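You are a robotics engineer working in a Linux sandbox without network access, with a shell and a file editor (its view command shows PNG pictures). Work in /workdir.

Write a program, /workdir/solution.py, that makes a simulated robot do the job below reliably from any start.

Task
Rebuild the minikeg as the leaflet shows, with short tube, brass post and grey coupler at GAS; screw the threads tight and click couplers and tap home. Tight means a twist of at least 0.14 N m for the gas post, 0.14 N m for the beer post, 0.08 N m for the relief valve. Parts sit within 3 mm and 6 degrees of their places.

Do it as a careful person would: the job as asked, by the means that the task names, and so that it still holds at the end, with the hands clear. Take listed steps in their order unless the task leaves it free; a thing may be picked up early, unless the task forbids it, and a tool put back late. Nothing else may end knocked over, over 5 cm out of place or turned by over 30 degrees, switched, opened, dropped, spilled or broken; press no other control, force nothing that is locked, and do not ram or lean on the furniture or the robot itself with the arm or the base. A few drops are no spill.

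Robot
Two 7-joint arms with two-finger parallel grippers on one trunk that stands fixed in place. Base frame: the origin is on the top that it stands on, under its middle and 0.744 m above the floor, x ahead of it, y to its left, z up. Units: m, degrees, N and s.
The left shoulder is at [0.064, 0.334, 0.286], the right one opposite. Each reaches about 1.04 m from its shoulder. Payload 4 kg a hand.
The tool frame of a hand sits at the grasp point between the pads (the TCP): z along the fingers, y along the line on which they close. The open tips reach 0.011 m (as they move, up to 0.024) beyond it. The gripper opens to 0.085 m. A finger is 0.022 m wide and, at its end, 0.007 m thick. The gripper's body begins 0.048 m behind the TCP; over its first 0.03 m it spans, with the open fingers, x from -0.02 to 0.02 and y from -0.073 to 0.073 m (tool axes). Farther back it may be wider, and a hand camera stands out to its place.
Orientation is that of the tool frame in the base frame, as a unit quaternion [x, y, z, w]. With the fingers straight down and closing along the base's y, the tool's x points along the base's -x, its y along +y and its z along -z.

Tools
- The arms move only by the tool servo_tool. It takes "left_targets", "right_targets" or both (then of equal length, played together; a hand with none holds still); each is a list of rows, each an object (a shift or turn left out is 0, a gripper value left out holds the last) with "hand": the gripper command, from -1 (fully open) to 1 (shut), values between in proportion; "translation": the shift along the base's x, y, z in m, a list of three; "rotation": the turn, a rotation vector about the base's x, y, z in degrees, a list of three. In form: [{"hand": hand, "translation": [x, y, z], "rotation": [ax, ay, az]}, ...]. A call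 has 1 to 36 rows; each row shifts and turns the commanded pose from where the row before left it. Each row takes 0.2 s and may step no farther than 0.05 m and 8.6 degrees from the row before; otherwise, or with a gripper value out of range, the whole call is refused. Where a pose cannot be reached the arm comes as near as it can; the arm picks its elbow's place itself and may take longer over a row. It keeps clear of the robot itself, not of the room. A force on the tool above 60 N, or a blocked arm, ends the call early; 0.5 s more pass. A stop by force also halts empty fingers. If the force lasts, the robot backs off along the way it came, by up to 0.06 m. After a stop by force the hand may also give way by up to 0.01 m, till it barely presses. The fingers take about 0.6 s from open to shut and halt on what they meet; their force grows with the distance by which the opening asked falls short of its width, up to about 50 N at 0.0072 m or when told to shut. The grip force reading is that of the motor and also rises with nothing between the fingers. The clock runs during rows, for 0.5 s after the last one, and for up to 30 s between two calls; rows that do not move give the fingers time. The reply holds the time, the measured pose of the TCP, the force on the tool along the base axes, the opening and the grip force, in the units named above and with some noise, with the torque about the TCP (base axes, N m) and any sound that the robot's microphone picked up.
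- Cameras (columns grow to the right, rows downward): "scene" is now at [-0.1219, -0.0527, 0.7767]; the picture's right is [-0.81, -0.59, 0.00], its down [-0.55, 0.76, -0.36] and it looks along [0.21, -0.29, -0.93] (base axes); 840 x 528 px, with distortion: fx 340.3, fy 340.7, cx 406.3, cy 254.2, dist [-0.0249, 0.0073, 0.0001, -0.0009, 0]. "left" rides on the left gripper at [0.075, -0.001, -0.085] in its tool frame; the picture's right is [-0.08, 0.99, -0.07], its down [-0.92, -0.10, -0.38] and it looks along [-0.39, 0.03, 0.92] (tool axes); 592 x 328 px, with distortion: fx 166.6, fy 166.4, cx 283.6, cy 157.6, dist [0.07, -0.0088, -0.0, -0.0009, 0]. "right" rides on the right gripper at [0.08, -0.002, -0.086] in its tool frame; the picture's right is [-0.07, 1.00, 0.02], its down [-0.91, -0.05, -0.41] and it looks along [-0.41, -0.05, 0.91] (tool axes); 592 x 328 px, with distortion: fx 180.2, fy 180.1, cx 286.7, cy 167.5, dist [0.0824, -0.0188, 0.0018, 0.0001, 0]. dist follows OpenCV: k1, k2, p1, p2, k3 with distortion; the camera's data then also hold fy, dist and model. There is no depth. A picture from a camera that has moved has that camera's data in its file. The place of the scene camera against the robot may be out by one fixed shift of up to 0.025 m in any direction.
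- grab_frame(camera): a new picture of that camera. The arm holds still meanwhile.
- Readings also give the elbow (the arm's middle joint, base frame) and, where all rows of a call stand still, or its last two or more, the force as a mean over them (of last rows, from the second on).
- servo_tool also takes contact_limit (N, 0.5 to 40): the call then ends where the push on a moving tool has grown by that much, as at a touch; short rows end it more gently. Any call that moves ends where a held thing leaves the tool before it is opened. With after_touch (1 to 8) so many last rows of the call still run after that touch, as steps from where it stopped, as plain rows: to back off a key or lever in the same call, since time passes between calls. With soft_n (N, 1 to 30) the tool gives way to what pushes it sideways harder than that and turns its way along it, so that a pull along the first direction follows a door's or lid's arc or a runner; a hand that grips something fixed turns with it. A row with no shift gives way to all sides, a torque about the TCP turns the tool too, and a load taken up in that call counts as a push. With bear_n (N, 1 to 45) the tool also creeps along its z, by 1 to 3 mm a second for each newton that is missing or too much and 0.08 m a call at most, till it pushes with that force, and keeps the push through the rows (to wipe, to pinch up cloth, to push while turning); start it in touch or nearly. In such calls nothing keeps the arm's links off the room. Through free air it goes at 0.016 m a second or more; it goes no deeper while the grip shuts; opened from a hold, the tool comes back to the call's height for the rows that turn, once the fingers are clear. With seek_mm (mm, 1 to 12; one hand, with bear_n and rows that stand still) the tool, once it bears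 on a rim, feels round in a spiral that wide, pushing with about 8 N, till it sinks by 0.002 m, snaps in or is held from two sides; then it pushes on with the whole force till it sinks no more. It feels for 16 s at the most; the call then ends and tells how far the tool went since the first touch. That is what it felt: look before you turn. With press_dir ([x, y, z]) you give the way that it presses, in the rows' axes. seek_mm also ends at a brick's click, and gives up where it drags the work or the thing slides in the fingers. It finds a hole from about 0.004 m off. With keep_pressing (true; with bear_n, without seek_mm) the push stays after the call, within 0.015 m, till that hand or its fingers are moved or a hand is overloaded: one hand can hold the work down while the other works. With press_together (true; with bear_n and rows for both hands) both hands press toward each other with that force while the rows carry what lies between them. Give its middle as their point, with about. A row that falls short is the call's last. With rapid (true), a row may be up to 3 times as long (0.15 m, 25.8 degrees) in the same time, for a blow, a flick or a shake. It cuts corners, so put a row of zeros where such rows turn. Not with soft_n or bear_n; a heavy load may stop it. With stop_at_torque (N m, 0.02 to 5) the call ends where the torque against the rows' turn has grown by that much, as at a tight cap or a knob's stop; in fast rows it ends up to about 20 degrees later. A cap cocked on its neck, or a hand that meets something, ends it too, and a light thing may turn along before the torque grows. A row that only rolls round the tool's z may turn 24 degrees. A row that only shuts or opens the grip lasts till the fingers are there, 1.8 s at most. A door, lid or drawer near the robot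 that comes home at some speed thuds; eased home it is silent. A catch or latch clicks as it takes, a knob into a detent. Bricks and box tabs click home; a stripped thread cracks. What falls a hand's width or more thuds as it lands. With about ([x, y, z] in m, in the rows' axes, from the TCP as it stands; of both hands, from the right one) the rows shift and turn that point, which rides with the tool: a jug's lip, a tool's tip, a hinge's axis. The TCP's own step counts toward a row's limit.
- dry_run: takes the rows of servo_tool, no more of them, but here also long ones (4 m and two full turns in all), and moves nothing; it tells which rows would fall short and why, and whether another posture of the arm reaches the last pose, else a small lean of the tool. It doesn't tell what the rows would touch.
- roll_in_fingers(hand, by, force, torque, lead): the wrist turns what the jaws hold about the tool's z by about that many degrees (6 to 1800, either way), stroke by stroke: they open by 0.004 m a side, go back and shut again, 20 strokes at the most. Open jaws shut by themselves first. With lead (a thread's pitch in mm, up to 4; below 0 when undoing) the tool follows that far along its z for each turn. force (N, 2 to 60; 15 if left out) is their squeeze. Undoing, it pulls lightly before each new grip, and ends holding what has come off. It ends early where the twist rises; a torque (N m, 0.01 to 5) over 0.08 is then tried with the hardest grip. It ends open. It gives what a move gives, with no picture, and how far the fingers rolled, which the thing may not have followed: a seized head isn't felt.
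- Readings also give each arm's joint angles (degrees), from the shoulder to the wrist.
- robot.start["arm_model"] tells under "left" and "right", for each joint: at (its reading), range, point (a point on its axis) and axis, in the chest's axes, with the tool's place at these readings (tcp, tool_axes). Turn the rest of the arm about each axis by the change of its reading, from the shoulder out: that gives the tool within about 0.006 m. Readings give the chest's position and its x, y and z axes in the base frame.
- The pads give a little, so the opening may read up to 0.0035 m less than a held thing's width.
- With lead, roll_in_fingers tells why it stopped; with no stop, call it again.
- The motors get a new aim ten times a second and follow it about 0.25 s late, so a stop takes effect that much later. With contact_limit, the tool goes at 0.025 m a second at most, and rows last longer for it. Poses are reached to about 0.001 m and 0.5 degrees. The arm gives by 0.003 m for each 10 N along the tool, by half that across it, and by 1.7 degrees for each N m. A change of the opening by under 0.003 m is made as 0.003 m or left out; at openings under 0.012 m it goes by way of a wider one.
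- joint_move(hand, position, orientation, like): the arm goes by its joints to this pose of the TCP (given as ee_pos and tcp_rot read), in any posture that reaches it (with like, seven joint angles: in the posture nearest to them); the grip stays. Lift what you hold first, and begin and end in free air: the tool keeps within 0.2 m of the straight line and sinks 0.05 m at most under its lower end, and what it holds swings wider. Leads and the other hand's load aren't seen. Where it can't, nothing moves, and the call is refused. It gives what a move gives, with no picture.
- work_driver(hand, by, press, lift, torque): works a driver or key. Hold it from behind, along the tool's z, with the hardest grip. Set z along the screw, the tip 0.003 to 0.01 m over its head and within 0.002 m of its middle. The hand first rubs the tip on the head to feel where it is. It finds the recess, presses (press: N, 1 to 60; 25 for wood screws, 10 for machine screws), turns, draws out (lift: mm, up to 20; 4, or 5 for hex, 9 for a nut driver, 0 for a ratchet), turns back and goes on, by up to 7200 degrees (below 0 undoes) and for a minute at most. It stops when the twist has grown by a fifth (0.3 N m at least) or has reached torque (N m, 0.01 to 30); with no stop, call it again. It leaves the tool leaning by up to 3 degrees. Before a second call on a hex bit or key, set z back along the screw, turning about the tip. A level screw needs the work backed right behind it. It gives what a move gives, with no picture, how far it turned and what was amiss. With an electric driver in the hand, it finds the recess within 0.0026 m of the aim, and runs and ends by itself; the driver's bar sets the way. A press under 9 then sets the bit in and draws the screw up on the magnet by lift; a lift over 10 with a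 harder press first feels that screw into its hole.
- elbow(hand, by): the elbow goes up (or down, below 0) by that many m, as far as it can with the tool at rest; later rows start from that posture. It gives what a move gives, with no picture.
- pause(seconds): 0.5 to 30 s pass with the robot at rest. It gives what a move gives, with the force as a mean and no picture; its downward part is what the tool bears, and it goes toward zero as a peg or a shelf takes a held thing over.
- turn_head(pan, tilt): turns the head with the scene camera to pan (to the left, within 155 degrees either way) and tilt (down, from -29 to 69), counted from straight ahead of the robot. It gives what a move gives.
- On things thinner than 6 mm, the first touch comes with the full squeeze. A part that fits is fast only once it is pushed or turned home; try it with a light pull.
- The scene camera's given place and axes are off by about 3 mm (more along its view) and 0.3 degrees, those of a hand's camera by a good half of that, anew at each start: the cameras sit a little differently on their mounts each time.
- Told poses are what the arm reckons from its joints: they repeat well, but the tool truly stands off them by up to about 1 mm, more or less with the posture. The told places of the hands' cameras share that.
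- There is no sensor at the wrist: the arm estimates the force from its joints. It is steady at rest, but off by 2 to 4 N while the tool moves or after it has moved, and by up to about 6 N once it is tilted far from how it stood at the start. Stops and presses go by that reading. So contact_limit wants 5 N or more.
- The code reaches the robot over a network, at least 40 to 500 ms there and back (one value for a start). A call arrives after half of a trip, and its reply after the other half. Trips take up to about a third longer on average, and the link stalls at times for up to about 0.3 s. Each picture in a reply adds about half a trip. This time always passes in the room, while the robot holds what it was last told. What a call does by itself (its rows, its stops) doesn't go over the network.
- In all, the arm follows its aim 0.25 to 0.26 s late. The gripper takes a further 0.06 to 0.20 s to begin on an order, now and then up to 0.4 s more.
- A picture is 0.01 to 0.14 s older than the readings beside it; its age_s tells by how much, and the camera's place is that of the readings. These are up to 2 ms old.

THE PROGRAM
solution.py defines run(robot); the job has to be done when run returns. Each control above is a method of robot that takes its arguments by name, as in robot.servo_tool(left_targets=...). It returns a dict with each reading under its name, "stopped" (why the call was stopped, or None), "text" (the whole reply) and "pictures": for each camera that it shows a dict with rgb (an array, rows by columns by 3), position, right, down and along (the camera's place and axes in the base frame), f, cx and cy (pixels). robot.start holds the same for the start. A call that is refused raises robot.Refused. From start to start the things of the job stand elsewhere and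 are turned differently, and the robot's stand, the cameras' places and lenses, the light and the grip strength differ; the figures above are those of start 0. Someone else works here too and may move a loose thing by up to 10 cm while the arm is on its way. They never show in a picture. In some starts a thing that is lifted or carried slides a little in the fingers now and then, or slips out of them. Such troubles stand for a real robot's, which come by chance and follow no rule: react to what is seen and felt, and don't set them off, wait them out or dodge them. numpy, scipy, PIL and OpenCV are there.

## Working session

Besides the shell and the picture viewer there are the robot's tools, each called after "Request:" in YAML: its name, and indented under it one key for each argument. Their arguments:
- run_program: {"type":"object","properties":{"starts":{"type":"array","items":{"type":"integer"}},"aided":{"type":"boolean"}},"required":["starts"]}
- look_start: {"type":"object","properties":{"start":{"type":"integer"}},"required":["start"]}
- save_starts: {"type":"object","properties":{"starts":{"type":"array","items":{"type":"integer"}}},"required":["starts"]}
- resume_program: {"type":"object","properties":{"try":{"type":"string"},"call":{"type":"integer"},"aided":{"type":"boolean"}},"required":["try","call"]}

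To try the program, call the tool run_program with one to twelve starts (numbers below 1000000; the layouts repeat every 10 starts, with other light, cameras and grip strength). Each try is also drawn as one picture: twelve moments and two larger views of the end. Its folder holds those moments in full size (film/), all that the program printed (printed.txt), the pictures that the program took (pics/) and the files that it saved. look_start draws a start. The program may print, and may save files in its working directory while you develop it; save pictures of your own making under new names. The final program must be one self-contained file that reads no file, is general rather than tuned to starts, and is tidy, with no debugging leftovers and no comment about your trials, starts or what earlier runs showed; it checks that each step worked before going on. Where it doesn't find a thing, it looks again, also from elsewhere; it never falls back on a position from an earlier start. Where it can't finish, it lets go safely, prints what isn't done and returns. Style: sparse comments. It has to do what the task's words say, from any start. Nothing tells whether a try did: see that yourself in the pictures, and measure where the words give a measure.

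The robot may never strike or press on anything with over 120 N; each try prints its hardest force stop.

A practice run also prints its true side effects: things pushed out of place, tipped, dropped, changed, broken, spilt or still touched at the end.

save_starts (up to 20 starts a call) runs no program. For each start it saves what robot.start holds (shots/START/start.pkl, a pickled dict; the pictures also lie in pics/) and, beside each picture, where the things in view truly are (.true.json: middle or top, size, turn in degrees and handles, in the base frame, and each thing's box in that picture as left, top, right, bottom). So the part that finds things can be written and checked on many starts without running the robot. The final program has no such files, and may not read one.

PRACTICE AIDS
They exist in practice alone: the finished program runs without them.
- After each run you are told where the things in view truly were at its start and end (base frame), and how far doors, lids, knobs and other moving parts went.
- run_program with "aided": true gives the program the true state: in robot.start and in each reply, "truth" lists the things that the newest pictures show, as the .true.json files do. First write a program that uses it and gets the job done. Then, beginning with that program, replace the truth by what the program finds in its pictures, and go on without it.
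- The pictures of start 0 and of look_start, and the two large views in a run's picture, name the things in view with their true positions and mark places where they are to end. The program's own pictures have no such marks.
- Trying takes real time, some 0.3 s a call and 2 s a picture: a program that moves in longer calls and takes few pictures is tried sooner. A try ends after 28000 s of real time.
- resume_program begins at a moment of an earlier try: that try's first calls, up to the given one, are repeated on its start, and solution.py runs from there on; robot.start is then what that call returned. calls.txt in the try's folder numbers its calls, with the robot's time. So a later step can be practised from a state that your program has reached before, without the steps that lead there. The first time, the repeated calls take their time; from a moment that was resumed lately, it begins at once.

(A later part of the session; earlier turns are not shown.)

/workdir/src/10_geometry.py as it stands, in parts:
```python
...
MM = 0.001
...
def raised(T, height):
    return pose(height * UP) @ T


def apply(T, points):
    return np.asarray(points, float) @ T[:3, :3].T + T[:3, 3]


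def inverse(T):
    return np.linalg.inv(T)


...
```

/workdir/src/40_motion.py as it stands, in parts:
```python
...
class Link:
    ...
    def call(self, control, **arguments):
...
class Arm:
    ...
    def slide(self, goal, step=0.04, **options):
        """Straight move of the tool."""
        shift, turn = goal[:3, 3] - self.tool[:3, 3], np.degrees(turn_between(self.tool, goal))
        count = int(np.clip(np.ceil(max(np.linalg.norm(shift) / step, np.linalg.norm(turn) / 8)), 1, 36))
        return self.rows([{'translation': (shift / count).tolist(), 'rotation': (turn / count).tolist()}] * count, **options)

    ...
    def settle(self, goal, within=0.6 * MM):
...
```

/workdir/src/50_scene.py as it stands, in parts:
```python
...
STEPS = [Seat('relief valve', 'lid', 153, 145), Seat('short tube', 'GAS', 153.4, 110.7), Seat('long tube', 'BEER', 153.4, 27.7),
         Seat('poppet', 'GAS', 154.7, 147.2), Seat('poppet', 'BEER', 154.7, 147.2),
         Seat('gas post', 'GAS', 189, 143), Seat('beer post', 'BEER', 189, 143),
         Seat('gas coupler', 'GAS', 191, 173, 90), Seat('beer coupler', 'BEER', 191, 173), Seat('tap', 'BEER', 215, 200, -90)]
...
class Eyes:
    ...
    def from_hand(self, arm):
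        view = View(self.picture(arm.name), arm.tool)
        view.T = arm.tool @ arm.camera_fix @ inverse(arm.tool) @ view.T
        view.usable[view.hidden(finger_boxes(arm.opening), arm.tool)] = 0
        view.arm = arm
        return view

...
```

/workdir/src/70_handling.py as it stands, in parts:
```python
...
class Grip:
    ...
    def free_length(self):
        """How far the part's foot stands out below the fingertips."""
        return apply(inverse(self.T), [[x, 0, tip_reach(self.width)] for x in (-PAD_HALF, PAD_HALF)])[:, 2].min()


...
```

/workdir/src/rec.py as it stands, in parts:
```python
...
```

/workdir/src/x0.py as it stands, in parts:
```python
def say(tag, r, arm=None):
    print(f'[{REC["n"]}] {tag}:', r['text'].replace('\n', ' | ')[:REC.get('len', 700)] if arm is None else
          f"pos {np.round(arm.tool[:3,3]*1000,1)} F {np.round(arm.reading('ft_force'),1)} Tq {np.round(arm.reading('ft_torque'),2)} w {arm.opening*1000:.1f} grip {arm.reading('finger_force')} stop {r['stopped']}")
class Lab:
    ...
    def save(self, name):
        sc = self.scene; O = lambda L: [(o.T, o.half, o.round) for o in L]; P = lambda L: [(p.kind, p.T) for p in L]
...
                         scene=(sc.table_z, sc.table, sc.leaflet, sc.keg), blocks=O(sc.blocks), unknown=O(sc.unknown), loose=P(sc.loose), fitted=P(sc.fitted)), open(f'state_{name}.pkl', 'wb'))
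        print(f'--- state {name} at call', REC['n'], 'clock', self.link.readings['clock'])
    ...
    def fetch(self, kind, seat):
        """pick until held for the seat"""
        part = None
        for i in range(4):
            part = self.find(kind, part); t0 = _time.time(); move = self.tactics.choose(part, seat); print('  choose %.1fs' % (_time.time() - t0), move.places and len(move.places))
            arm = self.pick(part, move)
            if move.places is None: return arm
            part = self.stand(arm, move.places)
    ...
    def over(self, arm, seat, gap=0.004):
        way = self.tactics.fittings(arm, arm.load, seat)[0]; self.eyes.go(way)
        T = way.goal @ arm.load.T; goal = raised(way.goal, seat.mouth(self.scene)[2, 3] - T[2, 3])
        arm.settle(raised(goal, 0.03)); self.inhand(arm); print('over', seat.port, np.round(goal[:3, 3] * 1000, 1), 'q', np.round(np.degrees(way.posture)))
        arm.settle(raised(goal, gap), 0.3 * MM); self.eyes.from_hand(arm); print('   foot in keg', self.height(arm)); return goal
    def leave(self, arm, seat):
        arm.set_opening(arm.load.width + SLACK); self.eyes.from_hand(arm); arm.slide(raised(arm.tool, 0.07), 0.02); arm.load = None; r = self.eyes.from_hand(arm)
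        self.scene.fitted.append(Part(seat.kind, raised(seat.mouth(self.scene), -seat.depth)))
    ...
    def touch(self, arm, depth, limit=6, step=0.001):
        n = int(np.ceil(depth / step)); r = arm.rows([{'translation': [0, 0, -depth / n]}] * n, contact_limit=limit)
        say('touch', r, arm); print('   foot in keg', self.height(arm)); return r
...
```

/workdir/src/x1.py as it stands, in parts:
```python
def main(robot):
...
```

```bash
cd /workdir; cat src/rec.py src/x0.py src/x1.py dev.py mk.sh src/e4.py; cat runs/009_start26/printed.txt | tail -60
```

```text
import pickle, time as _time
REC = dict(pics=[], truth={}, tag='', calls=[], n=0)
_call = Link.call
def _logged(self, control, **a):
    REC['n'] += 1
    reply = _call(self, control, **a)
    for t in reply.get('truth') or []:
        REC['truth'][t['name'] + (str(t['centre']) if t['name'] == 'poppet' else '')] = t
    if control == 'grab_frame':
        REC['pics'].append(dict(camera=a['camera'], tag=REC['tag'], truth=reply.get('truth'), read={k: v for k, v in self.readings.items() if k.endswith(('ee_pos', 'tcp_rot', 'width', 'angles', 'clock'))}))
    if 'sound' in reply.get('text', '').lower() or 'microph' in reply.get('text', '').lower(): print('   sound:', [l for l in reply['text'].split('\n') if 'sound' in l.lower() or 'microph' in l.lower()])
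    if reply.get('stopped') and not REC.get('quiet'): print('   stop:', control, reply['stopped'][:160])
    return reply
Link.call = _logged
def dump(): pickle.dump({k: v for k, v in REC.items()}, open('rec.pkl', 'wb'))
def truth_scene(scene):
    scene.blocks, scene.loose, scene.unknown = [], [], []
    for t in REC['truth'].values():
        n, c = t['name'], np.array(t['centre'])
        if n == 'party minikeg':
            scene.table_z = t['foot_top_z'][0]; scene.keg = pose([c[0], c[1], scene.table_z]) @ spin('z', t['yaw'])
        elif n == 'leaflet':
            scene.leaflet = pose([c[0], c[1], t['foot_top_z'][0]]) @ spin('z', t['yaw'] - 90) @ pose([0.0965, 0, 0])
        elif 'block' in n:
            scene.blocks.append(Obstacle(pose(c) @ spin('z', t['yaw']) @ spin('x', t['tilt']), np.array(t['size']) / 2))
        else:
            scene.unknown.append(column([c[0], c[1], -0.01], max(t['size'][:2] if t['tilt'] < 45 else t['size']) / 2, t['foot_top_z'][1] + 0.01))
    scene.table = pose([0.1 if scene.leaflet is None or scene.leaflet[0, 0] > 0 else 0.3, scene.keg[1, 3], 0])

def say(tag, r, arm=None):
    print(f'[{REC["n"]}] {tag}:', r['text'].replace('\n', ' | ')[:REC.get('len', 700)] if arm is None else
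          f"pos {np.round(arm.tool[:3,3]*1000,1)} F {np.round(arm.reading('ft_force'),1)} Tq {np.round(arm.reading('ft_torque'),2)} w {arm.opening*1000:.1f} grip {arm.reading('finger_force')} stop {r['stopped']}")
class Lab:
    def __init__(self, robot, state=None):
        if state:
            st = pickle.load(open(state, 'rb'))
            class R: pass
            now = robot.start; robot.start = st['start']
        self.link = link = Link(robot); self.arms = arms = [Arm(link, 'left'), Arm(link, 'right')]
        self.scene = Scene(); self.planner = Planner(arms, self.scene); self.eyes = Eyes(link, arms, self.planner); self.start = robot.start; self.tactics = Tactics(self.planner)
        if state:
            link.readings.update(now); REC['n'] = st['n']; REC['truth'] = st['truth']
            for a, (f, l) in zip(arms, st['arms']): a.camera_fix = f; a.load = l and Grip(*l)
            sc = self.scene; sc.table_z, sc.table, sc.leaflet, sc.keg = st['scene']
            sc.blocks = [Obstacle(*o) for o in st['blocks']]; sc.unknown = [Obstacle(*o) for o in st['unknown']]
            sc.loose = [Part(*p) for p in st['loose']]; sc.fitted = [Part(*p) for p in st['fitted']]
    def save(self, name):
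        sc = self.scene; O = lambda L: [(o.T, o.half, o.round) for o in L]; P = lambda L: [(p.kind, p.T) for p in L]
        pickle.dump(dict(start=dict(self.start), n=REC['n'], truth=REC['truth'], arms=[(a.camera_fix, a.load and (a.load.kind, a.load.T, a.load.width)) for a in self.arms],
                         scene=(sc.table_z, sc.table, sc.leaflet, sc.keg), blocks=O(sc.blocks), unknown=O(sc.unknown), loose=P(sc.loose), fitted=P(sc.fitted)), open(f'state_{name}.pkl', 'wb'))
        print(f'--- state {name} at call', REC['n'], 'clock', self.link.readings['clock'])
    def setup(self):
        eyes, scene, arms = self.eyes, self.scene, self.arms
        for arm in arms: eyes.park(arm)
        for pan in (-60, 0): eyes.from_head(pan)
        truth_scene(scene); V = []
        for arm in arms:
            views = []
            for slant in (15, 15, 35, 35): views.append(eyes.look(scene.keg[:3, 3] + 0.15 * UP, 0.19, slant, [arm], views))
            V += views
        def body(x, v):
            o = 4 + 6 * arms.index(v.arm)
            return v.tool @ inverse(pose(x[o:o + 3], x[o + 3:o + 6])) @ inverse(v.tool) @ pose(x[:3]) @ scene.keg @ spin('z', x[3])
        x = refine([(v, PORT_SHAPES['GAS'] + PORT_SHAPES['BEER'], lambda x, v=v: body(x, v)) for v in V], [.002, .002, .01, 1] + [.003] * 12, (6, 5, 4, 3, 2, 1.5, 1.2, 1.2))
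        print('calib', np.round(x[:3] * 1000, 1), round(x[3], 2), np.round(x[4:7] * 1000, 1), np.round(x[10:13] * 1000, 1))
        truth_scene(scene); K = pose(x[:3]) @ scene.keg @ spin('z', x[3]); scene.keg = K; scene.table_z = K[2, 3]
        for i, arm in enumerate(arms): arm.camera_fix = pose(x[4 + 6 * i:7 + 6 * i], x[7 + 6 * i:10 + 6 * i])
        scene.unknown = []
        for t in REC['truth'].values():
            kind = {'short dip tube': 'short tube', 'long dip tube': 'long tube', 'keg tap': 'tap'}.get(t['name'], t['name'])
            if kind in SHAPES:
                c = t['centre']
                if t['tilt'] < 10:
                    T = pose([c[0], c[1], t['foot_top_z'][0] + x[2]])
                    if kind == 'tap': T = T @ spin('z', t['yaw'] - 90) @ pose([-0.02, 0, 0])
                else: T = pose([c[0], c[1], scene.table_z]) @ resting(kind, 90, 0)
                scene.loose.append(Part(kind, T))
        print([p.kind for p in scene.loose])
    def find(self, kind, part=None):
        part = part or [p for p in self.scene.loose if p.kind == kind][0]; views = []
        for slant in (15, 35): views.append(self.eyes.look(apply(part.T, [0, 0, max(LENGTH[kind] - 0.025, LENGTH[kind] / 2)]), 0.145, slant, None, views))
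        if part.foot > self.scene.table_z + 0.002: g = polish(views, part)
        else: g = recognise(views, [kind], np.array([*part.middle[:2], self.scene.table_z]), 0.015)[0]
        part.T = g.T; print('found', kind, np.round(g.middle * 1000, 1), np.round(g.T[:3, 2], 2), round(g.share, 2)); return part
    def fetch(self, kind, seat):
        """pick until held for the seat"""
        part = None
        for i in range(4):
            part = self.find(kind, part); t0 = _time.time(); move = self.tactics.choose(part, seat); print('  choose %.1fs' % (_time.time() - t0), move.places and len(move.places))
            arm = self.pick(part, move)
            if move.places is None: return arm
            part = self.stand(arm, move.places)
    def pick(self, part, move):
        way, g = move.way, move.grip; arm = way.arm
        print('pick', part.kind, arm.name, 'slant', round(g.slant), 'q', np.round(np.degrees(way.posture)))
        self.eyes.go(way); arm.set_opening(g.width + SLACK); v = self.eyes.from_hand(arm)
        p = polish([v], part, 1 * MM); print('  hover shift', np.round((p.middle - part.middle) * 1000, 1), round(p.share, 2))
        goal = way.goal
        arm.slide(raised(goal, 0.012)); say('down', arm.slide(goal, 0.003, contact_limit=10), arm); arm.settle(goal, 0.4 * MM); say('settled', {'stopped': None}, arm); print('   goal', np.round(goal[:3, 3] * 1000, 1))
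        self.eyes.from_hand(arm)
        r = arm.rows([{'hand': 1.0}]); say('shut', r, arm); say('shut', r)
        arm.load = g; self.scene.loose = [p for p in self.scene.loose if p is not part]
        say('lift', arm.slide(raised(goal, 0.07), 0.02), arm); self.inhand(arm); return arm
    def inhand(self, arm):
        v = self.eyes.from_hand(arm); load = arm.load; mid = pose([0, 0, tip_reach(arm.opening) - 0.006])
        place = lambda x: v.tool @ mid @ pose([x[0], 0, x[1]]) @ spin('y', x[2]) @ inverse(mid) @ load.T
        x = refine([(v, SHAPES[load.kind], place)], [0.001, 0.001, 2]); print('  in hand', np.round(x * [1000, 1000, 1], 1), support([v], SHAPES[load.kind], place(x)))
        REC.setdefault('inhand', []).append((len(REC['pics']) - 1, load.kind, load.T, arm.camera_fix))
    def stand(self, arm, places):
        kind = arm.load.kind; width = arm.load.width
        way = self.tactics.setdowns(arm, arm.load, places)[0]; T = places[way.index]
        self.eyes.go(way); arm.settle(raised(way.goal, HOVER)); self.inhand(arm)
        print('stand', np.round(way.goal[:3, 3] * 1000, 1), 'q', np.round(np.degrees(way.posture)))
        arm.slide(raised(way.goal, 0.004)); arm.settle(raised(way.goal, 0.003)); say('above', {'stopped': None}, arm)
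        for i in range(4): say('step', arm.rows([{'translation': [0, 0, -0.001]}, {}, {}]), arm)
        say('open', arm.set_opening(width + SLACK), arm); self.eyes.from_hand(arm)
        arm.slide(raised(arm.tool, 0.07), 0.02); arm.load = None; part = Part(kind, T); self.scene.loose.append(part); return part
    def over(self, arm, seat, gap=0.004):
        way = self.tactics.fittings(arm, arm.load, seat)[0]; self.eyes.go(way)
        T = way.goal @ arm.load.T; goal = raised(way.goal, seat.mouth(self.scene)[2, 3] - T[2, 3])
        arm.settle(raised(goal, 0.03)); self.inhand(arm); print('over', seat.port, np.round(goal[:3, 3] * 1000, 1), 'q', np.round(np.degrees(way.posture)))
        arm.settle(raised(goal, gap), 0.3 * MM); self.eyes.from_hand(arm); print('   foot in keg', self.height(arm)); return goal
    def leave(self, arm, seat):
        arm.set_opening(arm.load.width + SLACK); self.eyes.from_hand(arm); arm.slide(raised(arm.tool, 0.07), 0.02); arm.load = None; r = self.eyes.from_hand(arm)
        self.scene.fitted.append(Part(seat.kind, raised(seat.mouth(self.scene), -seat.depth)))
    def height(self, arm): return np.round(apply(inverse(self.scene.keg) @ arm.tool @ arm.load.T, [0, 0, 0]) * 1000, 1)
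    def touch(self, arm, depth, limit=6, step=0.001):
        n = int(np.ceil(depth / step)); r = arm.rows([{'translation': [0, 0, -depth / n]}] * n, contact_limit=limit)
        say('touch', r, arm); print('   foot in keg', self.height(arm)); return r
def run(robot):
    try: main(robot)
    finally: dump()
def main(robot):
    L = Lab(robot, '/workdir/runs/008_start26/state_setup.pkl'); seat = STEPS[0]
    L.scene.table = pose([0.12, -0.27, 0])
    arm = L.fetch('relief valve', seat)
    L.over(arm, seat); L.save('valve_over')
    r = L.touch(arm, 0.014); say('text', r); L.eyes.from_hand(arm); L.save('valve_in')
    r = L.link.call('roll_in_fingers', hand=arm.name, by=1080, torque=0.12, lead=1.0); say('roll', r, arm); REC['len'] = 2000; say('roll', r); print([k for k in r]); print(L.height(arm))
    L.leave(arm, seat); L.save('valve_done')
import glob, pickle, sys, os
for _f in sorted(glob.glob('/workdir/src/[1-8][0-9]_*.py')):
    exec(compile(open(_f).read(), _f, 'exec'))
def tool_of(r, h):
    T = pose(r[h + '_ee_pos']); T[:3, :3] = Rotation.from_quat(r[h + '_tcp_rot']).as_matrix(); return T
def load0(f, h):
    d = pickle.load(open(f, 'rb')); v = View(d, tool_of(d['read'], h) if h != 'scene' else None); v.d = d; return v
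def overlay(v, items, at, half=45, sc=4, gamma=0.8, label='', flip=False, edges=False):
    u = v.project(np.array(at)); s = -sc if flip else sc
    M = np.array([[s, 0, sc * half - s * u[0]], [0, s, sc * half - s * u[1]]], float)
    src = v.rgb[:, :, ::-1]
    if edges:
        e = v.tensor[..., 0] + v.tensor[..., 2]; src = np.repeat((255 * e / (e + 12))[..., None], 3, 2)
    im = cv2.warpAffine(np.ascontiguousarray(src), M, (int(2 * half * sc),) * 2, flags=cv2.INTER_CUBIC)
    im = (255 * np.clip(im / 255., 0, 1) ** gamma).astype(np.uint8)
    for solids, T in items:
        _, uv, n, w, outer = v.edges_of(solids, T)
        ok = sample(v.usable, uv) > 0.9
        for p, o, k in zip(uv @ M[:, :2].T + M[:, 2], outer, ok):
            x, y = np.round(p).astype(int)
            if 0 <= x < im.shape[1] - 1 and 0 <= y < im.shape[0] - 1: im[y:y + 1, x:x + 1] = ((0, 255, 0) if o else (255, 255, 0)) if k else (0, 0, 255)
    cv2.putText(im, label, (3, 14), 0, 0.45, (0, 255, 255), 1)
    return im
def grid(ims, n):
    ims = list(ims)
    while len(ims) % n: ims.append(ims[0] * 0)
    return np.vstack([np.hstack(ims[i:i + n]) for i in range(0, len(ims), n)])
import json
from PIL import Image
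SETS = sorted(glob.glob('/workdir/runs/00[67]_start*'), key=lambda s: s[-2:])
CAMFIX = pickle.load(open('/workdir/camfix.pkl', 'rb'))
def picture_files(run):
    return [f for f in sorted(glob.glob(run + '/pics/*.png'), key=lambda f: int(os.path.basename(f).split('_')[0])) if not os.path.basename(f).startswith('000_')]
def read_picture(f):
    d = json.load(open(f[:-4] + '.json')); d['rgb'] = np.array(Image.open(f).convert('RGB')); return d
def load_set(run, want=lambda p: True, fixed=True):
    rec = pickle.load(open(run + '/rec.pkl', 'rb')); out = []
    files = picture_files(run); assert len(files) == len(rec['pics']), (len(files), len(rec['pics']))
    for f, p in zip(files, rec['pics']):
        if not want(p): continue
        h = p['camera']; d = read_picture(f)
        v = View(d, tool_of(p['read'], h) if h != 'scene' else None); v.cam, v.tag, v.read, v.truth, v.file, v.d = h, p['tag'], p['read'], p['truth'], f, d
        v.opening = p['read'].get(h + '_gripper_width'); out.append(v)
        if h != 'scene' and fixed:
            v.T = v.tool @ CAMFIX[run[-2:], h] @ inverse(v.tool) @ v.T
            v.usable[v.hidden(finger_boxes(v.opening), v.tool)] = 0
    return out, list(rec['truth'].values())
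KIND = {'short dip tube': 'short tube', 'long dip tube': 'long tube', 'keg tap': 'tap'}
np.set_printoptions(precision=2, suppress=True, linewidth=170)
def closeups(run):
    V, truth = load_set(run, lambda p: '[' in p['tag'])
    z = [t for t in truth if t['name'] == 'party minikeg'][0]['foot_top_z'][0]
    for t in truth:
        W = [v for v in V if v.tag == t['name'] + str(t['centre'])]
        if W: yield KIND.get(t['name'], t['name']), t, W, z
#!/bin/bash
cd /workdir; cat src/[1-9][0-9]_*.py "$@" > solution.py; python3 -m py_compile solution.py && wc -l solution.py

def run(robot):
    try: collect(robot)
    finally: dump()
def collect(robot):
    t0 = _time.time()
    link = Link(robot); arms = [Arm(link, 'left'), Arm(link, 'right')]; scene = Scene(); planner = Planner(arms, scene); eyes = Eyes(link, arms, planner)
    for arm in arms: eyes.park(arm)
    REC['tag'] = 'head'
    for pan in (0, 60, -60): eyes.from_head(pan)
    truth_scene(scene)
    keg = scene.keg[:3, 3]
    for arm in arms:
        REC['tag'] = 'keg'; views = []
        for slant in (15, 15, 35, 35):
            try: views.append(eyes.look(keg + 0.15 * UP, 0.19, slant, [arm], views))
            except Trouble as e: print('keg', arm.name, e)
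        if views:
            REC['tag'] = 'pads'; arm.set_opening(0.02); eyes.from_hand(arm); arm.set_opening(0.05); eyes.from_hand(arm)
    print('keg done', link.readings['clock'])
    REC['tag'] = 'survey'
    front = 1 if scene.leaflet is None else np.sign(scene.leaflet[0, 0])
    for j, dy in enumerate((-0.44, -0.22, 0, 0.22, 0.44)):
        for dx in (0.13, -0.1)[::1 if j % 2 else -1]:
            p = keg + [front * (dx + 0.04 * (dy == 0)), dy, 0]
            if dy == 0 and dx < 0: continue
            try: eyes.look(p, 0.32, 15, [arms[0] if p[1] > -0.08 else arms[1]])
            except Trouble as e: print('survey', p, e)
    print('survey done', link.readings['clock'])
    truth_scene(scene)
    for t in sorted(REC['truth'].values(), key=lambda t: -t['centre'][1]):
        if t['name'] in ('party minikeg', 'leaflet') or 'block' in t['name']: continue
        REC['tag'] = t['name'] + str(t['centre']); views = []
        p = np.array(t['centre']); p[2] = max(p[2], t['foot_top_z'][1] - 0.025)
        for slant in (15, 35):
            try: views.append(eyes.look(p, 0.145, slant, None, views))
            except Trouble as e: print(t['name'], e)
        print(t['name'], [round(float(np.linalg.norm(v.eye - p)), 3) for v in views], end='; ')
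    print('real', _time.time() - t0, _time.process_time())
  hover shift [-0.1  0.  -0. ] 0.7
[42] down: pos [ 366.7 -500.9   22.5] F [0.7 1.4 0.5] Tq [-0.28  0.01  0.09] w 43.5 grip 0.0 stop None
[46] settled: pos [ 367.6 -500.6   22. ] F [1.8 1.8 0.8] Tq [-0.27  0.2  -0.02] w 43.5 grip 0.1 stop None
   goal [ 366.7 -500.6   21.9]
[48] shut: pos [ 367.5 -500.7   22. ] F [ 1.5 -0.3  1.5] Tq [0.04 0.11 0.  ] w 28.9 grip 41.0 stop None
[48] shut: clock: 85.1 | left_ee_pos: [0.2299, 0.6201, 0.3601] | left_tcp_rot: [-0.002, 1.0, 0.0, 0.001] | left_ft_force: [0.0, -1.3, -0.2] | left_mean force: [0.02, -1.21, -0.18] | left_ft_torque: [0.34, -0.03, -0.04] | left_gripper_width: 0.0851 | left_finger_force: 0.1 | left_joint angles: [-53.4, 3.0, 7.0, 93.6, -0.5, 83.3, -119.7] | left_elbow: [0.0691, 0.352, 0.7059] | right_ee_pos: [0.3675, -0.5007, 0.022] | right_tcp_rot: [0.857, 0.509, -0.072, 0.045] | right_ft_force: [1.5, -0.3, 1.5] | right_mean force: [1.54, 0.25, 1.24] | right_ft_torque: [0.04, 0.11, 0.0] | right_gripper_width: 0.0289 | right_finger_force: 41.0 | right_joint angles: [-18.9, 36.5, 2.5, 124.3, 22.5, 21.9, 61.2] | right_elbow
[49] lift: pos [ 366.2 -501.2   92.8] F [ 2.2  2.3 -2. ] Tq [-0.34  0.22  0.03] w 28.9 grip 40.3 stop None
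  in hand [ 0.1  0.1 -0.1] (np.float64(0.5534291238478374), np.float64(87.24302140662776))
  in hand [-0.5 -0.3 -0. ] (np.float64(0.5950750080797682), np.float64(87.57186002345199))
stand [ 396.4 -717.4   22.2] q [-43.  46.   0.  96.  16.  36.  92.]
[61] above: pos [ 396.1 -717.5   25.3] F [ 1.3  2.3 -0.7] Tq [-0.34  0.14  0.02] w 28.9 grip 40.4 stop None
[62] step: pos [ 396.4 -717.6   24.1] F [0.8 2.  0.5] Tq [-0.24  0.07  0.09] w 28.9 grip 40.7 stop None
[63] step: pos [ 396.6 -717.7   22.9] F [0.9 1.7 0.2] Tq [-0.13  0.08  0.12] w 28.9 grip 40.7 stop None
[64] step: pos [ 396.6 -717.9   22.2] F [1.2 0.8 0. ] Tq [-0.03  0.13  0.05] w 28.9 grip 40.6 stop None
[65] step: pos [ 396.6 -718.    22.2] F [0.8 1.  2.3] Tq [-0.02  0.11  0.06] w 28.9 grip 40.9 stop None
[66] open: pos [ 396.7 -717.8   20.8] F [1.2 2.2 1.3] Tq [-0.27  0.11  0.04] w 43.5 grip 0.0 stop None
found relief valve [ 397.  -718.6    5.2] [-0.88  0.47  0.  ] 0.64
  choose 0.7s 96
pick relief valve right slant 60 q [ -37.   46.   30.  124. -113.   37.  -45.]
  hover shift [ 0.3  0.3 -0. ] 0.72
[80] down: pos [ 384.8 -711.2   23.8] F [0.5 1.3 0.7] Tq [ 0.01  0.02 -0.06] w 34.4 grip 0.1 stop None
[84] settled: pos [ 385.  -711.4   23.2] F [ 1.2  1.2 -0.1] Tq [-0.06  0.09 -0.16] w 34.4 grip 0.1 stop None
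   goal [ 384.7 -712.1   23.3]
[86] shut: pos [ 385.1 -711.4   23.3] F [ 1.2  1.3 -0.1] Tq [-0.06  0.09 -0.17] w 19.6 grip 40.4 stop None
[86] shut: clock: 131.8 | left_ee_pos: [0.2299, 0.6201, 0.3601] | left_tcp_rot: [-0.002, 1.0, 0.0, 0.001] | left_ft_force: [-0.1, -1.3, -0.2] | left_mean force: [0.06, -1.32, -0.14] | left_ft_torque: [0.35, -0.04, -0.06] | left_gripper_width: 0.0851 | left_finger_force: 0.2 | left_joint angles: [-53.3, 3.0, 7.1, 93.6, -0.5, 83.3, -119.7] | left_elbow: [0.0691, 0.3521, 0.7061] | right_ee_pos: [0.3851, -0.7114, 0.0233] | right_tcp_rot: [0.233, 0.937, -0.063, 0.251] | right_ft_force: [1.2, 1.3, -0.1] | right_mean force: [1.19, 1.2, -0.09] | right_ft_torque: [-0.06, 0.09, -0.17] | right_gripper_width: 0.0196 | right_finger_force: 40.4 | right_joint angles: [-37.6, 45.5, 29.6, 124.1, -113.4, 36.6, -44.7] | 
[87] lift: pos [ 383.6 -712.7   93. ] F [ 1.4  1.5 -0.7] Tq [-0.19  0.07 -0.13] w 19.6 grip 40.5 stop None
  in hand [-0.7 -0.2  0.6] (np.float64(0.797241989969692), np.float64(59.76332203120496))
  in hand [-0.4  0.2  0. ] (np.float64(0.7702735495883679), np.float64(64.21644585025923))
stand [ 213.1 -770.    23.8] q [ -46.   72.    0.   66.   39.   91. -151.]
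[97] above: pos [ 212.6 -769.5   27.1] F [ 3.7  1.6 -0.1] Tq [-0.08  0.12  0.33] w 19.6 grip 40.0 stop None
[98] step: pos [ 212.8 -769.4   25.7] F [1.9 1.2 1.9] Tq [ 0.   -0.3   0.27] w 19.6 grip 41.5 stop None
[99] step: pos [ 212.6 -769.5   24.6] F [ 2.1  0.9 -0.6] Tq [0.07 0.07 0.24] w 19.6 grip 40.6 stop None
[100] step: pos [ 212.7 -769.5   23.2] F [2.2 2.1 0.9] Tq [-0.05 -0.07  0.4 ] w 19.6 grip 40.7 stop None
[101] step: pos [ 212.8 -769.6   22.8] F [3.8 2.1 3.4] Tq [-0.13 -0.04  0.4 ] w 19.6 grip 41.3 stop None
[102] open: pos [ 212.7 -769.6   22.9] F [3.7 2.2 1.8] Tq [-0.1  -0.07  0.39] w 34.4 grip 0.1 stop None
found relief valve [ 195.4 -769.1    9.7] [0. 0. 1.] 0.79
  choose 0.5s None
pick relief valve right slant 0 q [-73.  42.   0. 103.  -0.  35. -47.]
  hover shift [-0.3 -0.5 -0.1] 0.88
[115] down: pos [ 195.2 -768.3   31.3] F [1.7 0.8 0. ] Tq [-0.04  0.24  0.12] w 34.4 grip 0.0 stop None
[119] settled: pos [ 195.4 -768.4   31.6] F [1.1 0.5 1.8] Tq [-0.05  0.11 -0.02] w 34.4 grip 0.1 stop None
   goal [ 195.4 -769.1   31.5]
[121] shut: pos [ 195.5 -768.7   31.9] F [2.4 1.2 0.8] Tq [-0.22  0.32  0.03] w 19.9 grip 40.8 stop None
[121] shut: clock: 177.0 | left_ee_pos: [0.2299, 0.6201, 0.3601] | left_tcp_rot: [-0.002, 1.0, 0.0, 0.001] | left_ft_force: [-0.2, -1.2, -0.1] | left_mean force: [-0.13, -1.21, -0.07] | left_ft_torque: [0.19, -0.04, -0.08] | left_gripper_width: 0.0851 | left_finger_force: 0.0 | left_joint angles: [-53.3, 3.0, 7.1, 93.6, -0.5, 83.3, -119.7] | left_elbow: [0.0691, 0.3519, 0.7061] | right_ee_pos: [0.1955, -0.7687, 0.0319] | right_tcp_rot: [-0.504, 0.864, 0.002, 0.001] | right_ft_force: [2.4, 1.2, 0.8] | right_mean force: [2.04, 1.28, 0.93] | right_ft_torque: [-0.22, 0.32, 0.03] | right_gripper_width: 0.0199 | right_finger_force: 40.8 |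 right_joint angles: [-73.1, 41.9, 0.0, 103.2, 0.1, 35.2, -46.5] | right
[122] lift: pos [ 194.9 -769.2  101.6] F [2.  0.7 0. ] Tq [-0.06  0.17  0.03] w 19.9 grip 40.8 stop None
  in hand [0.6 0.7 0.6] (np.float64(0.7506623587622901), np.float64(68.47025931205563))
  in hand [0.5 0.7 0.5] (np.float64(0.6344360014795355), np.float64(70.22085083131644))
over lid [ 268.6 -262.1  184.6] q [  18.   -1.    0.  135.   -0.   45. -130.]
   foot in keg [  0.2 -32.2 156.4]
--- state valve_over at call 135 clock 191.6
   stop: servo_tool stopped in row 8 (right hand): the force on the tool changed by as much as was asked; the commanded pose now lies on the row's line, as far along as the tool go
[136] touch: pos [ 268.7 -261.9  182. ] F [1.5 1.2 1.1] Tq [-0.16  0.27  0.07] w 19.9 grip 40.8 stop stopped in row 8 (right hand): the force on the tool changed by as much as was asked; the commanded pose now lies on the row's line, as far along as the tool got
   foot in keg [  0.4 -32.1 150.4]
[136] text: clock: 194.2 | left_ee_pos: [0.2299, 0.6201, 0.3601] | left_tcp_rot: [-0.002, 1.0, 0.0, 0.001] | left_ft_force: [-0.2, -1.4, 0.0] | left_ft_torque: [0.21, -0.03, -0.08] | left_gripper_width: 0.0851 | left_finger_force: 0.1 | left_joint angles: [-53.3, 3.0, 7.1, 93.6, -0.5, 83.3, -119.7] | left_elbow: [0.069, 0.352, 0.7058] | right_ee_pos: [0.2687, -0.2619, 0.182] | right_tcp_rot: [-0.553, 0.833, 0.003, 0.001] | right_ft_force: [1.5, 1.2, 1.1] | right_ft_torque: [-0.16, 0.27, 0.07] | right_gripper_width: 0.0199 | right_finger_force: 40.8 | right_joint angles: [13.2, -1.3, -3.9, 134.4, -0.6, 46.8, -129.6] | right_elbow: [0.051, -0.3378, 0.7062] | right joints allow a turn about the tool's z of
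--- state valve_in at call 137 clock 194.2
[138] roll: pos [ 268.8 -261.6  178.3] F [0.9 1.6 0.6] Tq [-0.3   0.1   0.05] w 29.3 grip 0.0 stop None
[138] roll: clock: 264.7 | left_ee_pos: [0.2299, 0.6201, 0.3601] | left_tcp_rot: [-0.002, 1.0, 0.0, 0.001] | left_ft_force: [-0.1, -1.3, -0.2] | left_mean force: [-0.13, -1.28, -0.18] | left_ft_torque: [0.19, -0.01, -0.09] | left_gripper_width: 0.0851 | left_finger_force: 0.0 | left_joint angles: [-53.3, 3.0, 7.1, 93.6, -0.5, 83.3, -119.7] | left_elbow: [0.069, 0.352, 0.7058] | right_ee_pos: [0.2688, -0.2616, 0.1783] | right_tcp_rot: [-0.399, 0.917, -0.008, 0.003] | right_ft_force: [0.9, 1.6, 0.6] | right_mean force: [0.97, 1.62, 0.64] | right_ft_torque: [-0.3, 0.1, 0.05] | right_gripper_width: 0.0293 | right_finger_force: 0.0 | right_joint angles: [6.7, -0.9, -12.2, 134.9, 1.0, 45.5, -152.4] | right_elbow: [0.053, -0.336, 0.707] | chest position: [-0.0001, 0.0, 0.2858] | chest axes: [[1.0, 0.0, 0.0], [0.0, 1.0, 0.0], [0.0, 0.0, 1.0]] | head pan, tilt: [-0.1, 66.1] | fingers rolled: 920.0 | strokes: 6
['stopped', 'text', 'clock', 'left_ee_pos', 'left_tcp_rot', 'left_ft_force', 'left_mean force', 'left_ft_torque', 'left_gripper_width', 'left_finger_force', 'left_joint angles', 'left_elbow', 'right_ee_pos', 'right_tcp_rot', 'right_ft_force', 'right_mean force', 'right_ft_torque', 'right_gripper_width', 'right_finger_force', 'right_joint angles', 'right_elbow', 'chest position', 'chest axes', 'head pan, tilt', 'fingers rolled', 'strokes', 'truth', 'pictures']
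[  0.  -32.6 146.7]
--- state valve_done at call 142 clock 267.6
```

```bash
cd /workdir
ls runs/009_start26; sed -n 130,145p runs/009_start26/calls.txt | cut -c1-600; cat runs/009_start26/*.json 2>/dev/null | head -50; python3 - <<'E'
import pickle
r=pickle.load(open('/workdir/runs/009_start26/rec.pkl','rb'))
for t in r['truth'].values(): print(t)
E
```

```text
calls.txt
film
film.png
pics
printed.txt
rec.pkl
solution.py
state_valve_done.pkl
state_valve_in.pkl
state_valve_over.pkl
130 188.1 s grab_frame
131 189.1 s servo_tool
132 190.0 s servo_tool
133 190.8 s servo_tool
134 191.6 s servo_tool
135 191.8 s grab_frame
136 194.2 s servo_tool
137 194.3 s grab_frame
138 264.7 s roll_in_fingers
139 265.7 s servo_tool
140 266.1 s grab_frame
141 267.6 s servo_tool
142 267.7 s grab_frame
{'name': 'party minikeg', 'centre': [0.237, -0.266, 0.073], 'size': [0.192, 0.192, 0.155], 'yaw': 98.0, 'tilt': 0, 'foot_top_z': [-0.005, 0.151]}
{'name': 'short dip tube', 'centre': [0.326, -0.634, 0.017], 'size': [0.016, 0.016, 0.044], 'yaw': 37.0, 'tilt': 0, 'foot_top_z': [-0.005, 0.039]}
{'name': 'poppet', 'centre': [0.448, -0.34, 0.016], 'size': [0.012, 0.012, 0.041], 'yaw': -17.0, 'tilt': 0, 'foot_top_z': [-0.005, 0.036]}
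{'name': 'long dip tube', 'centre': [0.171, -0.073, 0.063], 'size': [0.016, 0.016, 0.127], 'yaw': 169.0, 'tilt': 0, 'foot_top_z': [-0.001, 0.126]}
{'name': 'poppet', 'centre': [0.207, -0.022, 0.049], 'size': [0.012, 0.012, 0.041], 'yaw': -140.0, 'tilt': 0, 'foot_top_z': [0.028, 0.069]}
{'name': 'gas post', 'centre': [0.329, -0.144, 0.008], 'size': [0.026, 0.03, 0.048], 'yaw': -35.0, 'tilt': 90, 'foot_top_z': [-0.005, 0.021]}
{'name': 'gas coupler', 'centre': [0.337, -0.425, 0.008], 'size': [0.033, 0.052, 0.042], 'yaw': 16.0, 'tilt': 93, 'foot_top_z': [-0.016, 0.032]}
{'name': 'beer post', 'centre': [0.418, 0.005, 0.008], 'size': [0.026, 0.03, 0.048], 'yaw': -36.0, 'tilt': 90, 'foot_top_z': [-0.005, 0.021]}
{'name': 'beer coupler', 'centre': [0.368, -0.556, 0.011], 'size': [0.033, 0.033, 0.042], 'yaw': 72.0, 'tilt': 94, 'foot_top_z': [-0.007, 0.029]}
{'name': 'relief valve', 'centre': [0.268, -0.262, 0.157], 'size': [0.02, 0.02, 0.029], 'yaw': 177.0, 'tilt': 0, 'foot_top_z': [0.142, 0.171]}
{'name': 'keg tap', 'centre': [0.259, 0.017, 0.057], 'size': [0.02, 0.06, 0.073], 'yaw': 55.0, 'tilt': 0, 'foot_top_z': [0.02, 0.093]}
{'name': 'low oak block', 'centre': [0.254, -0.574, 0.005], 'size': [0.19, 0.06, 0.02], 'yaw': 87.0, 'tilt': 0, 'foot_top_z': [-0.005, 0.015]}
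{'name': 'leaflet', 'centre': [-0.052, -0.628, 0.128], 'size': [0.42, 0.193, 0.265], 'yaw': 90.0, 'tilt': 0, 'foot_top_z': [-0.005, 0.261]}
{'name': 'high oak block', 'centre': [0.207, -0.022, 0.015], 'size': [0.19, 0.06, 0.04], 'yaw': 55.0, 'tilt': 0, 'foot_top_z': [-0.005, 0.035]}
```

```bash
cd /workdir; python3 - <<'E'
s=open('src/rec.py').read()
s=s.replace("""    if 'sound' in reply.get('text', '').lower() or 'microph' in reply.get('text', '').lower(): print('   sound:', [l for l in reply['text'].split('\\n') if 'sound' in l.lower() or 'microph' in l.lower()])
""","""    extra = [l for l in reply.get('text', '').split('\\n') if l and not l.startswith(('clock', 'left_', 'right_', 'chest ', 'head pan', 'left joints allow', 'right joints allow'))]
    if extra and control != 'grab_frame': print('   [%d %s]' % (REC['n'], control), ' | '.join(extra)[:500])
""")
s=s.replace("""    if reply.get('stopped') and not REC.get('quiet'): print('   stop:', control, reply['stopped'][:160])
""","""    if reply.get('stopped') and not extra: print('   stop:', control, reply['stopped'][:260])
""")
open('src/rec.py','w').write(s)
s=open('src/x0.py').read()
s=s.replace("""arm.slide(raised(goal, 0.012)); say('down', arm.slide(goal, 0.003, contact_limit=10), arm); arm.settle(goal, 0.4 * MM); say('settled', {'stopped': None}, arm); print('   goal', np.round(goal[:3, 3] * 1000, 1))""",
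"""arm.slide(raised(goal, 0.012)); arm.slide(goal, 0.003, contact_limit=10); print('   miss', np.round((arm.tool - goal)[:3, 3] * 1000, 1))""")
s=s.replace("say('shut', r, arm); say('shut', r)","say('shut', r, arm)")
open('src/x0.py','w').write(s)
E
cat > src/x1.py <<'E'
def tru(name):
    print('   TRUTH', [(np.round(apply(inverse(LAB.scene.keg), t['centre']) * 1000, 0).tolist(), t['tilt'], t['yaw']) for t in LAB.link.readings.get('truth') or [] if t['name'] == name])
def main(robot):
    global LAB
    LAB = L = Lab(robot, '/workdir/runs/009_start26/state_valve_in.pkl'); seat = STEPS[0]; arm = L.arms[1]
    r = L.link.call('roll_in_fingers', hand=arm.name, by=1080, torque=0.12, lead=1.0); print(r['stopped'])
    r = L.link.call('roll_in_fingers', hand=arm.name, by=90, torque=0.12, lead=1.0); print(r['stopped'])
    L.leave(arm, seat); tru('relief valve'); L.save('valve_done')
    for seat, name in zip(STEPS[1:5], ['short dip tube', 'long dip tube', 'poppet', 'poppet']):
        arm = L.fetch(seat.kind, seat); L.over(arm, seat); L.save(f'{seat.kind}_{seat.port}_over')
        depth = min(seat.depth, arm.load.free_length() - 1.5 * MM)
        L.touch(arm, 0.008); L.touch(arm, depth - 0.004, step=0.004); L.eyes.from_hand(arm); tru(name)
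        L.leave(arm, seat); tru(name); L.save(f'{seat.kind}_{seat.port}_done')
E
./mk.sh src/rec.py src/x0.py src/x1.py
```

```text
1293 solution.py
```

Request:
resume_program:
  try: "009_start26"
  call: 137
  aided: true

```text
start 26: the program ran to its end; ended at 346 s after 130 calls; force stops 0; side effects: none; picture: runs/010_start26/film.png
truly, at the start (base frame, m): party minikeg middle [0.236, -0.266, 0.073], turned 98.0 degrees; short dip tube middle [0.326, -0.634, 0.017], turned 37.0 degrees; poppet middle [0.448, -0.34, 0.016], turned -17.0 degrees; long dip tube middle [0.171, -0.073, 0.063], turned 169.0 degrees; poppet middle [0.207, -0.022, 0.049], turned -140.0 degrees; gas post middle [0.329, -0.144, 0.008], turned -35.0 degrees; gas coupler middle [0.337, -0.425, 0.008], turned 16.0 degrees; beer post middle [0.418, 0.005, 0.008], turned -36.0 degrees; beer coupler middle [0.368, -0.556, 0.011], turned 72.0 degrees; relief valve middle [0.365, -0.502, 0.005], turned -27.0 degrees; keg tap middle [0.259, 0.017, 0.057], turned 55.0 degrees; low oak block middle [0.254, -0.574, 0.005], turned 87.0 degrees; high oak block middle [0.207, -0.022, 0.015], turned 55.0 degrees
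truly, at the end (base frame, m): party minikeg middle [0.236, -0.266, 0.073], turned 98.0 degrees; short dip tube middle [0.244, -0.323, 0.129], turned 39.0 degrees; poppet middle [0.245, -0.323, 0.165], turned -40.0 degrees; long dip tube middle [0.229, -0.208, 0.088], turned 118.0 degrees; poppet middle [0.228, -0.208, 0.165], turned 168.0 degrees; gas post middle [0.329, -0.144, 0.008], turned -35.0 degrees; gas coupler middle [0.337, -0.425, 0.008], turned 16.0 degrees; beer post middle [0.418, 0.005, 0.008], turned -36.0 degrees; beer coupler middle [0.368, -0.556, 0.011], turned 72.0 degrees; keg tap middle [0.259, 0.017, 0.057], turned 55.0 degrees; high oak block middle [0.207, -0.023, 0.015], turned 55.0 degrees; low oak block middle [0.254, -0.574, 0.005], turned 87.0 degrees
 205 clock 279.8
found poppet [ 448.2 -339.9   15.8] [0. 0. 1.] 0.67
  choose 0.5s None
pick poppet right slant 0 q [ -2.  35.   0. 117.  -0.  28. -28.]
  hover shift [-0.2  0.2  0. ] 0.68
   miss [ 0.  -0.1 -0. ]
[217] shut: pos [ 448.1 -340.    42.7] F [1.4 2.2 1. ] Tq [-0.27  0.33  0.06] w 6.5 grip 40.1 stop None
[218] lift: pos [ 448.2 -340.   113.6] F [0.7 1.9 1.1] Tq [-0.29  0.03 -0.01] w 6.5 grip 39.4 stop None
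  in hand [-0.2 -0.1 -0.4] (np.float64(0.695611828072651), np.float64(6.1580779880659895))
  in hand [-0.2 -0.1 -0.2] (np.float64(0.45881474706437425), np.float64(8.408996199840649))
over GAS [ 244.5 -323.8  197.4] q [  2.  -7.   0. 138.  -0.  50. -54.]
   foot in keg [-5.770e+01 -1.000e-01  1.589e+02]
--- state poppet_GAS_over at call 228 clock 304.2
[229] touch: pos [ 245.2 -323.4  193.1] F [1.6 2.  2. ] Tq [-0.21  0.25  0.1 ] w 6.5 grip 39.8 stop None
   foot in keg [-57.7  -0.8 150.4]
[230] touch: pos [ 245.4 -323.5  191.3] F [1.1 1.5 5.2] Tq [-0.12  0.27  0.13] w 6.5 grip 39.6 stop None
   foot in keg [-57.8  -1.  148.6]
   TRUTH [([-57.0, -1.0, 170.0], 0, -40.0), ([246.0, -2.0, 54.0], 0, -140.0)]
   TRUTH [([-57.0, -1.0, 170.0], 0, -40.0), ([246.0, -2.0, 54.0], 0, -140.0)]
--- state poppet_GAS_done at call 235 clock 310.5
found poppet [207.2 -22.5  48.8] [0. 0. 1.] 0.72
  choose 1.1s None
pick poppet right slant 0 q [ 64.  27.   0. 124.  -0.  29. -34.]
  hover shift [ 0.2  0.3 -0. ] 0.69
   miss [ 0.4  0.2 -0.4]
[247] shut: pos [207.5 -22.3  75.6] F [ 2.4  1.5 -0.1] Tq [-0.18  0.26  0.07] w 6.5 grip 39.8 stop None
[248] lift: pos [207.3 -22.9 145.9] F [ 1.4  0.4 -1.5] Tq [ 0.09  0.19 -0.03] w 6.5 grip 40.1 stop None
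  in hand [-0.5 -0.3 -0.7] (np.float64(0.44704720247905133), np.float64(5.980600637371008))
  in hand [-0.5 -0.3 -0.6] (np.float64(0.496986202696946), np.float64(7.7621617967749845))
over BEER [ 229.3 -208.8  197.4] q [ 35.  -4.   0. 135.  -0.  49. -58.]
   foot in keg [ 58.2   0.  158.5]
--- state poppet_BEER_over at call 260 clock 338.9
[261] touch: pos [ 229.2 -208.7  193.8] F [0.4 2.6 0.6] Tq [-0.33  0.1   0.03] w 6.5 grip 40.1 stop None
   foot in keg [5.820e+01 1.000e-01 1.511e+02]
[262] touch: pos [ 229.1 -208.5  191.4] F [1.3 0.  3. ] Tq [-0.05  0.29  0.06] w 6.5 grip 40.4 stop None
   foot in keg [ 58.4   0.2 148.7]
   TRUTH [([-57.0, -1.0, 170.0], 0, -40.0), ([59.0, 1.0, 170.0], 1, 168.0)]
   TRUTH [([-57.0, -1.0, 170.0], 0, -40.0), ([59.0, 1.0, 170.0], 0, 168.0)]
--- state poppet_BEER_done at call 267 clock 345.3
```

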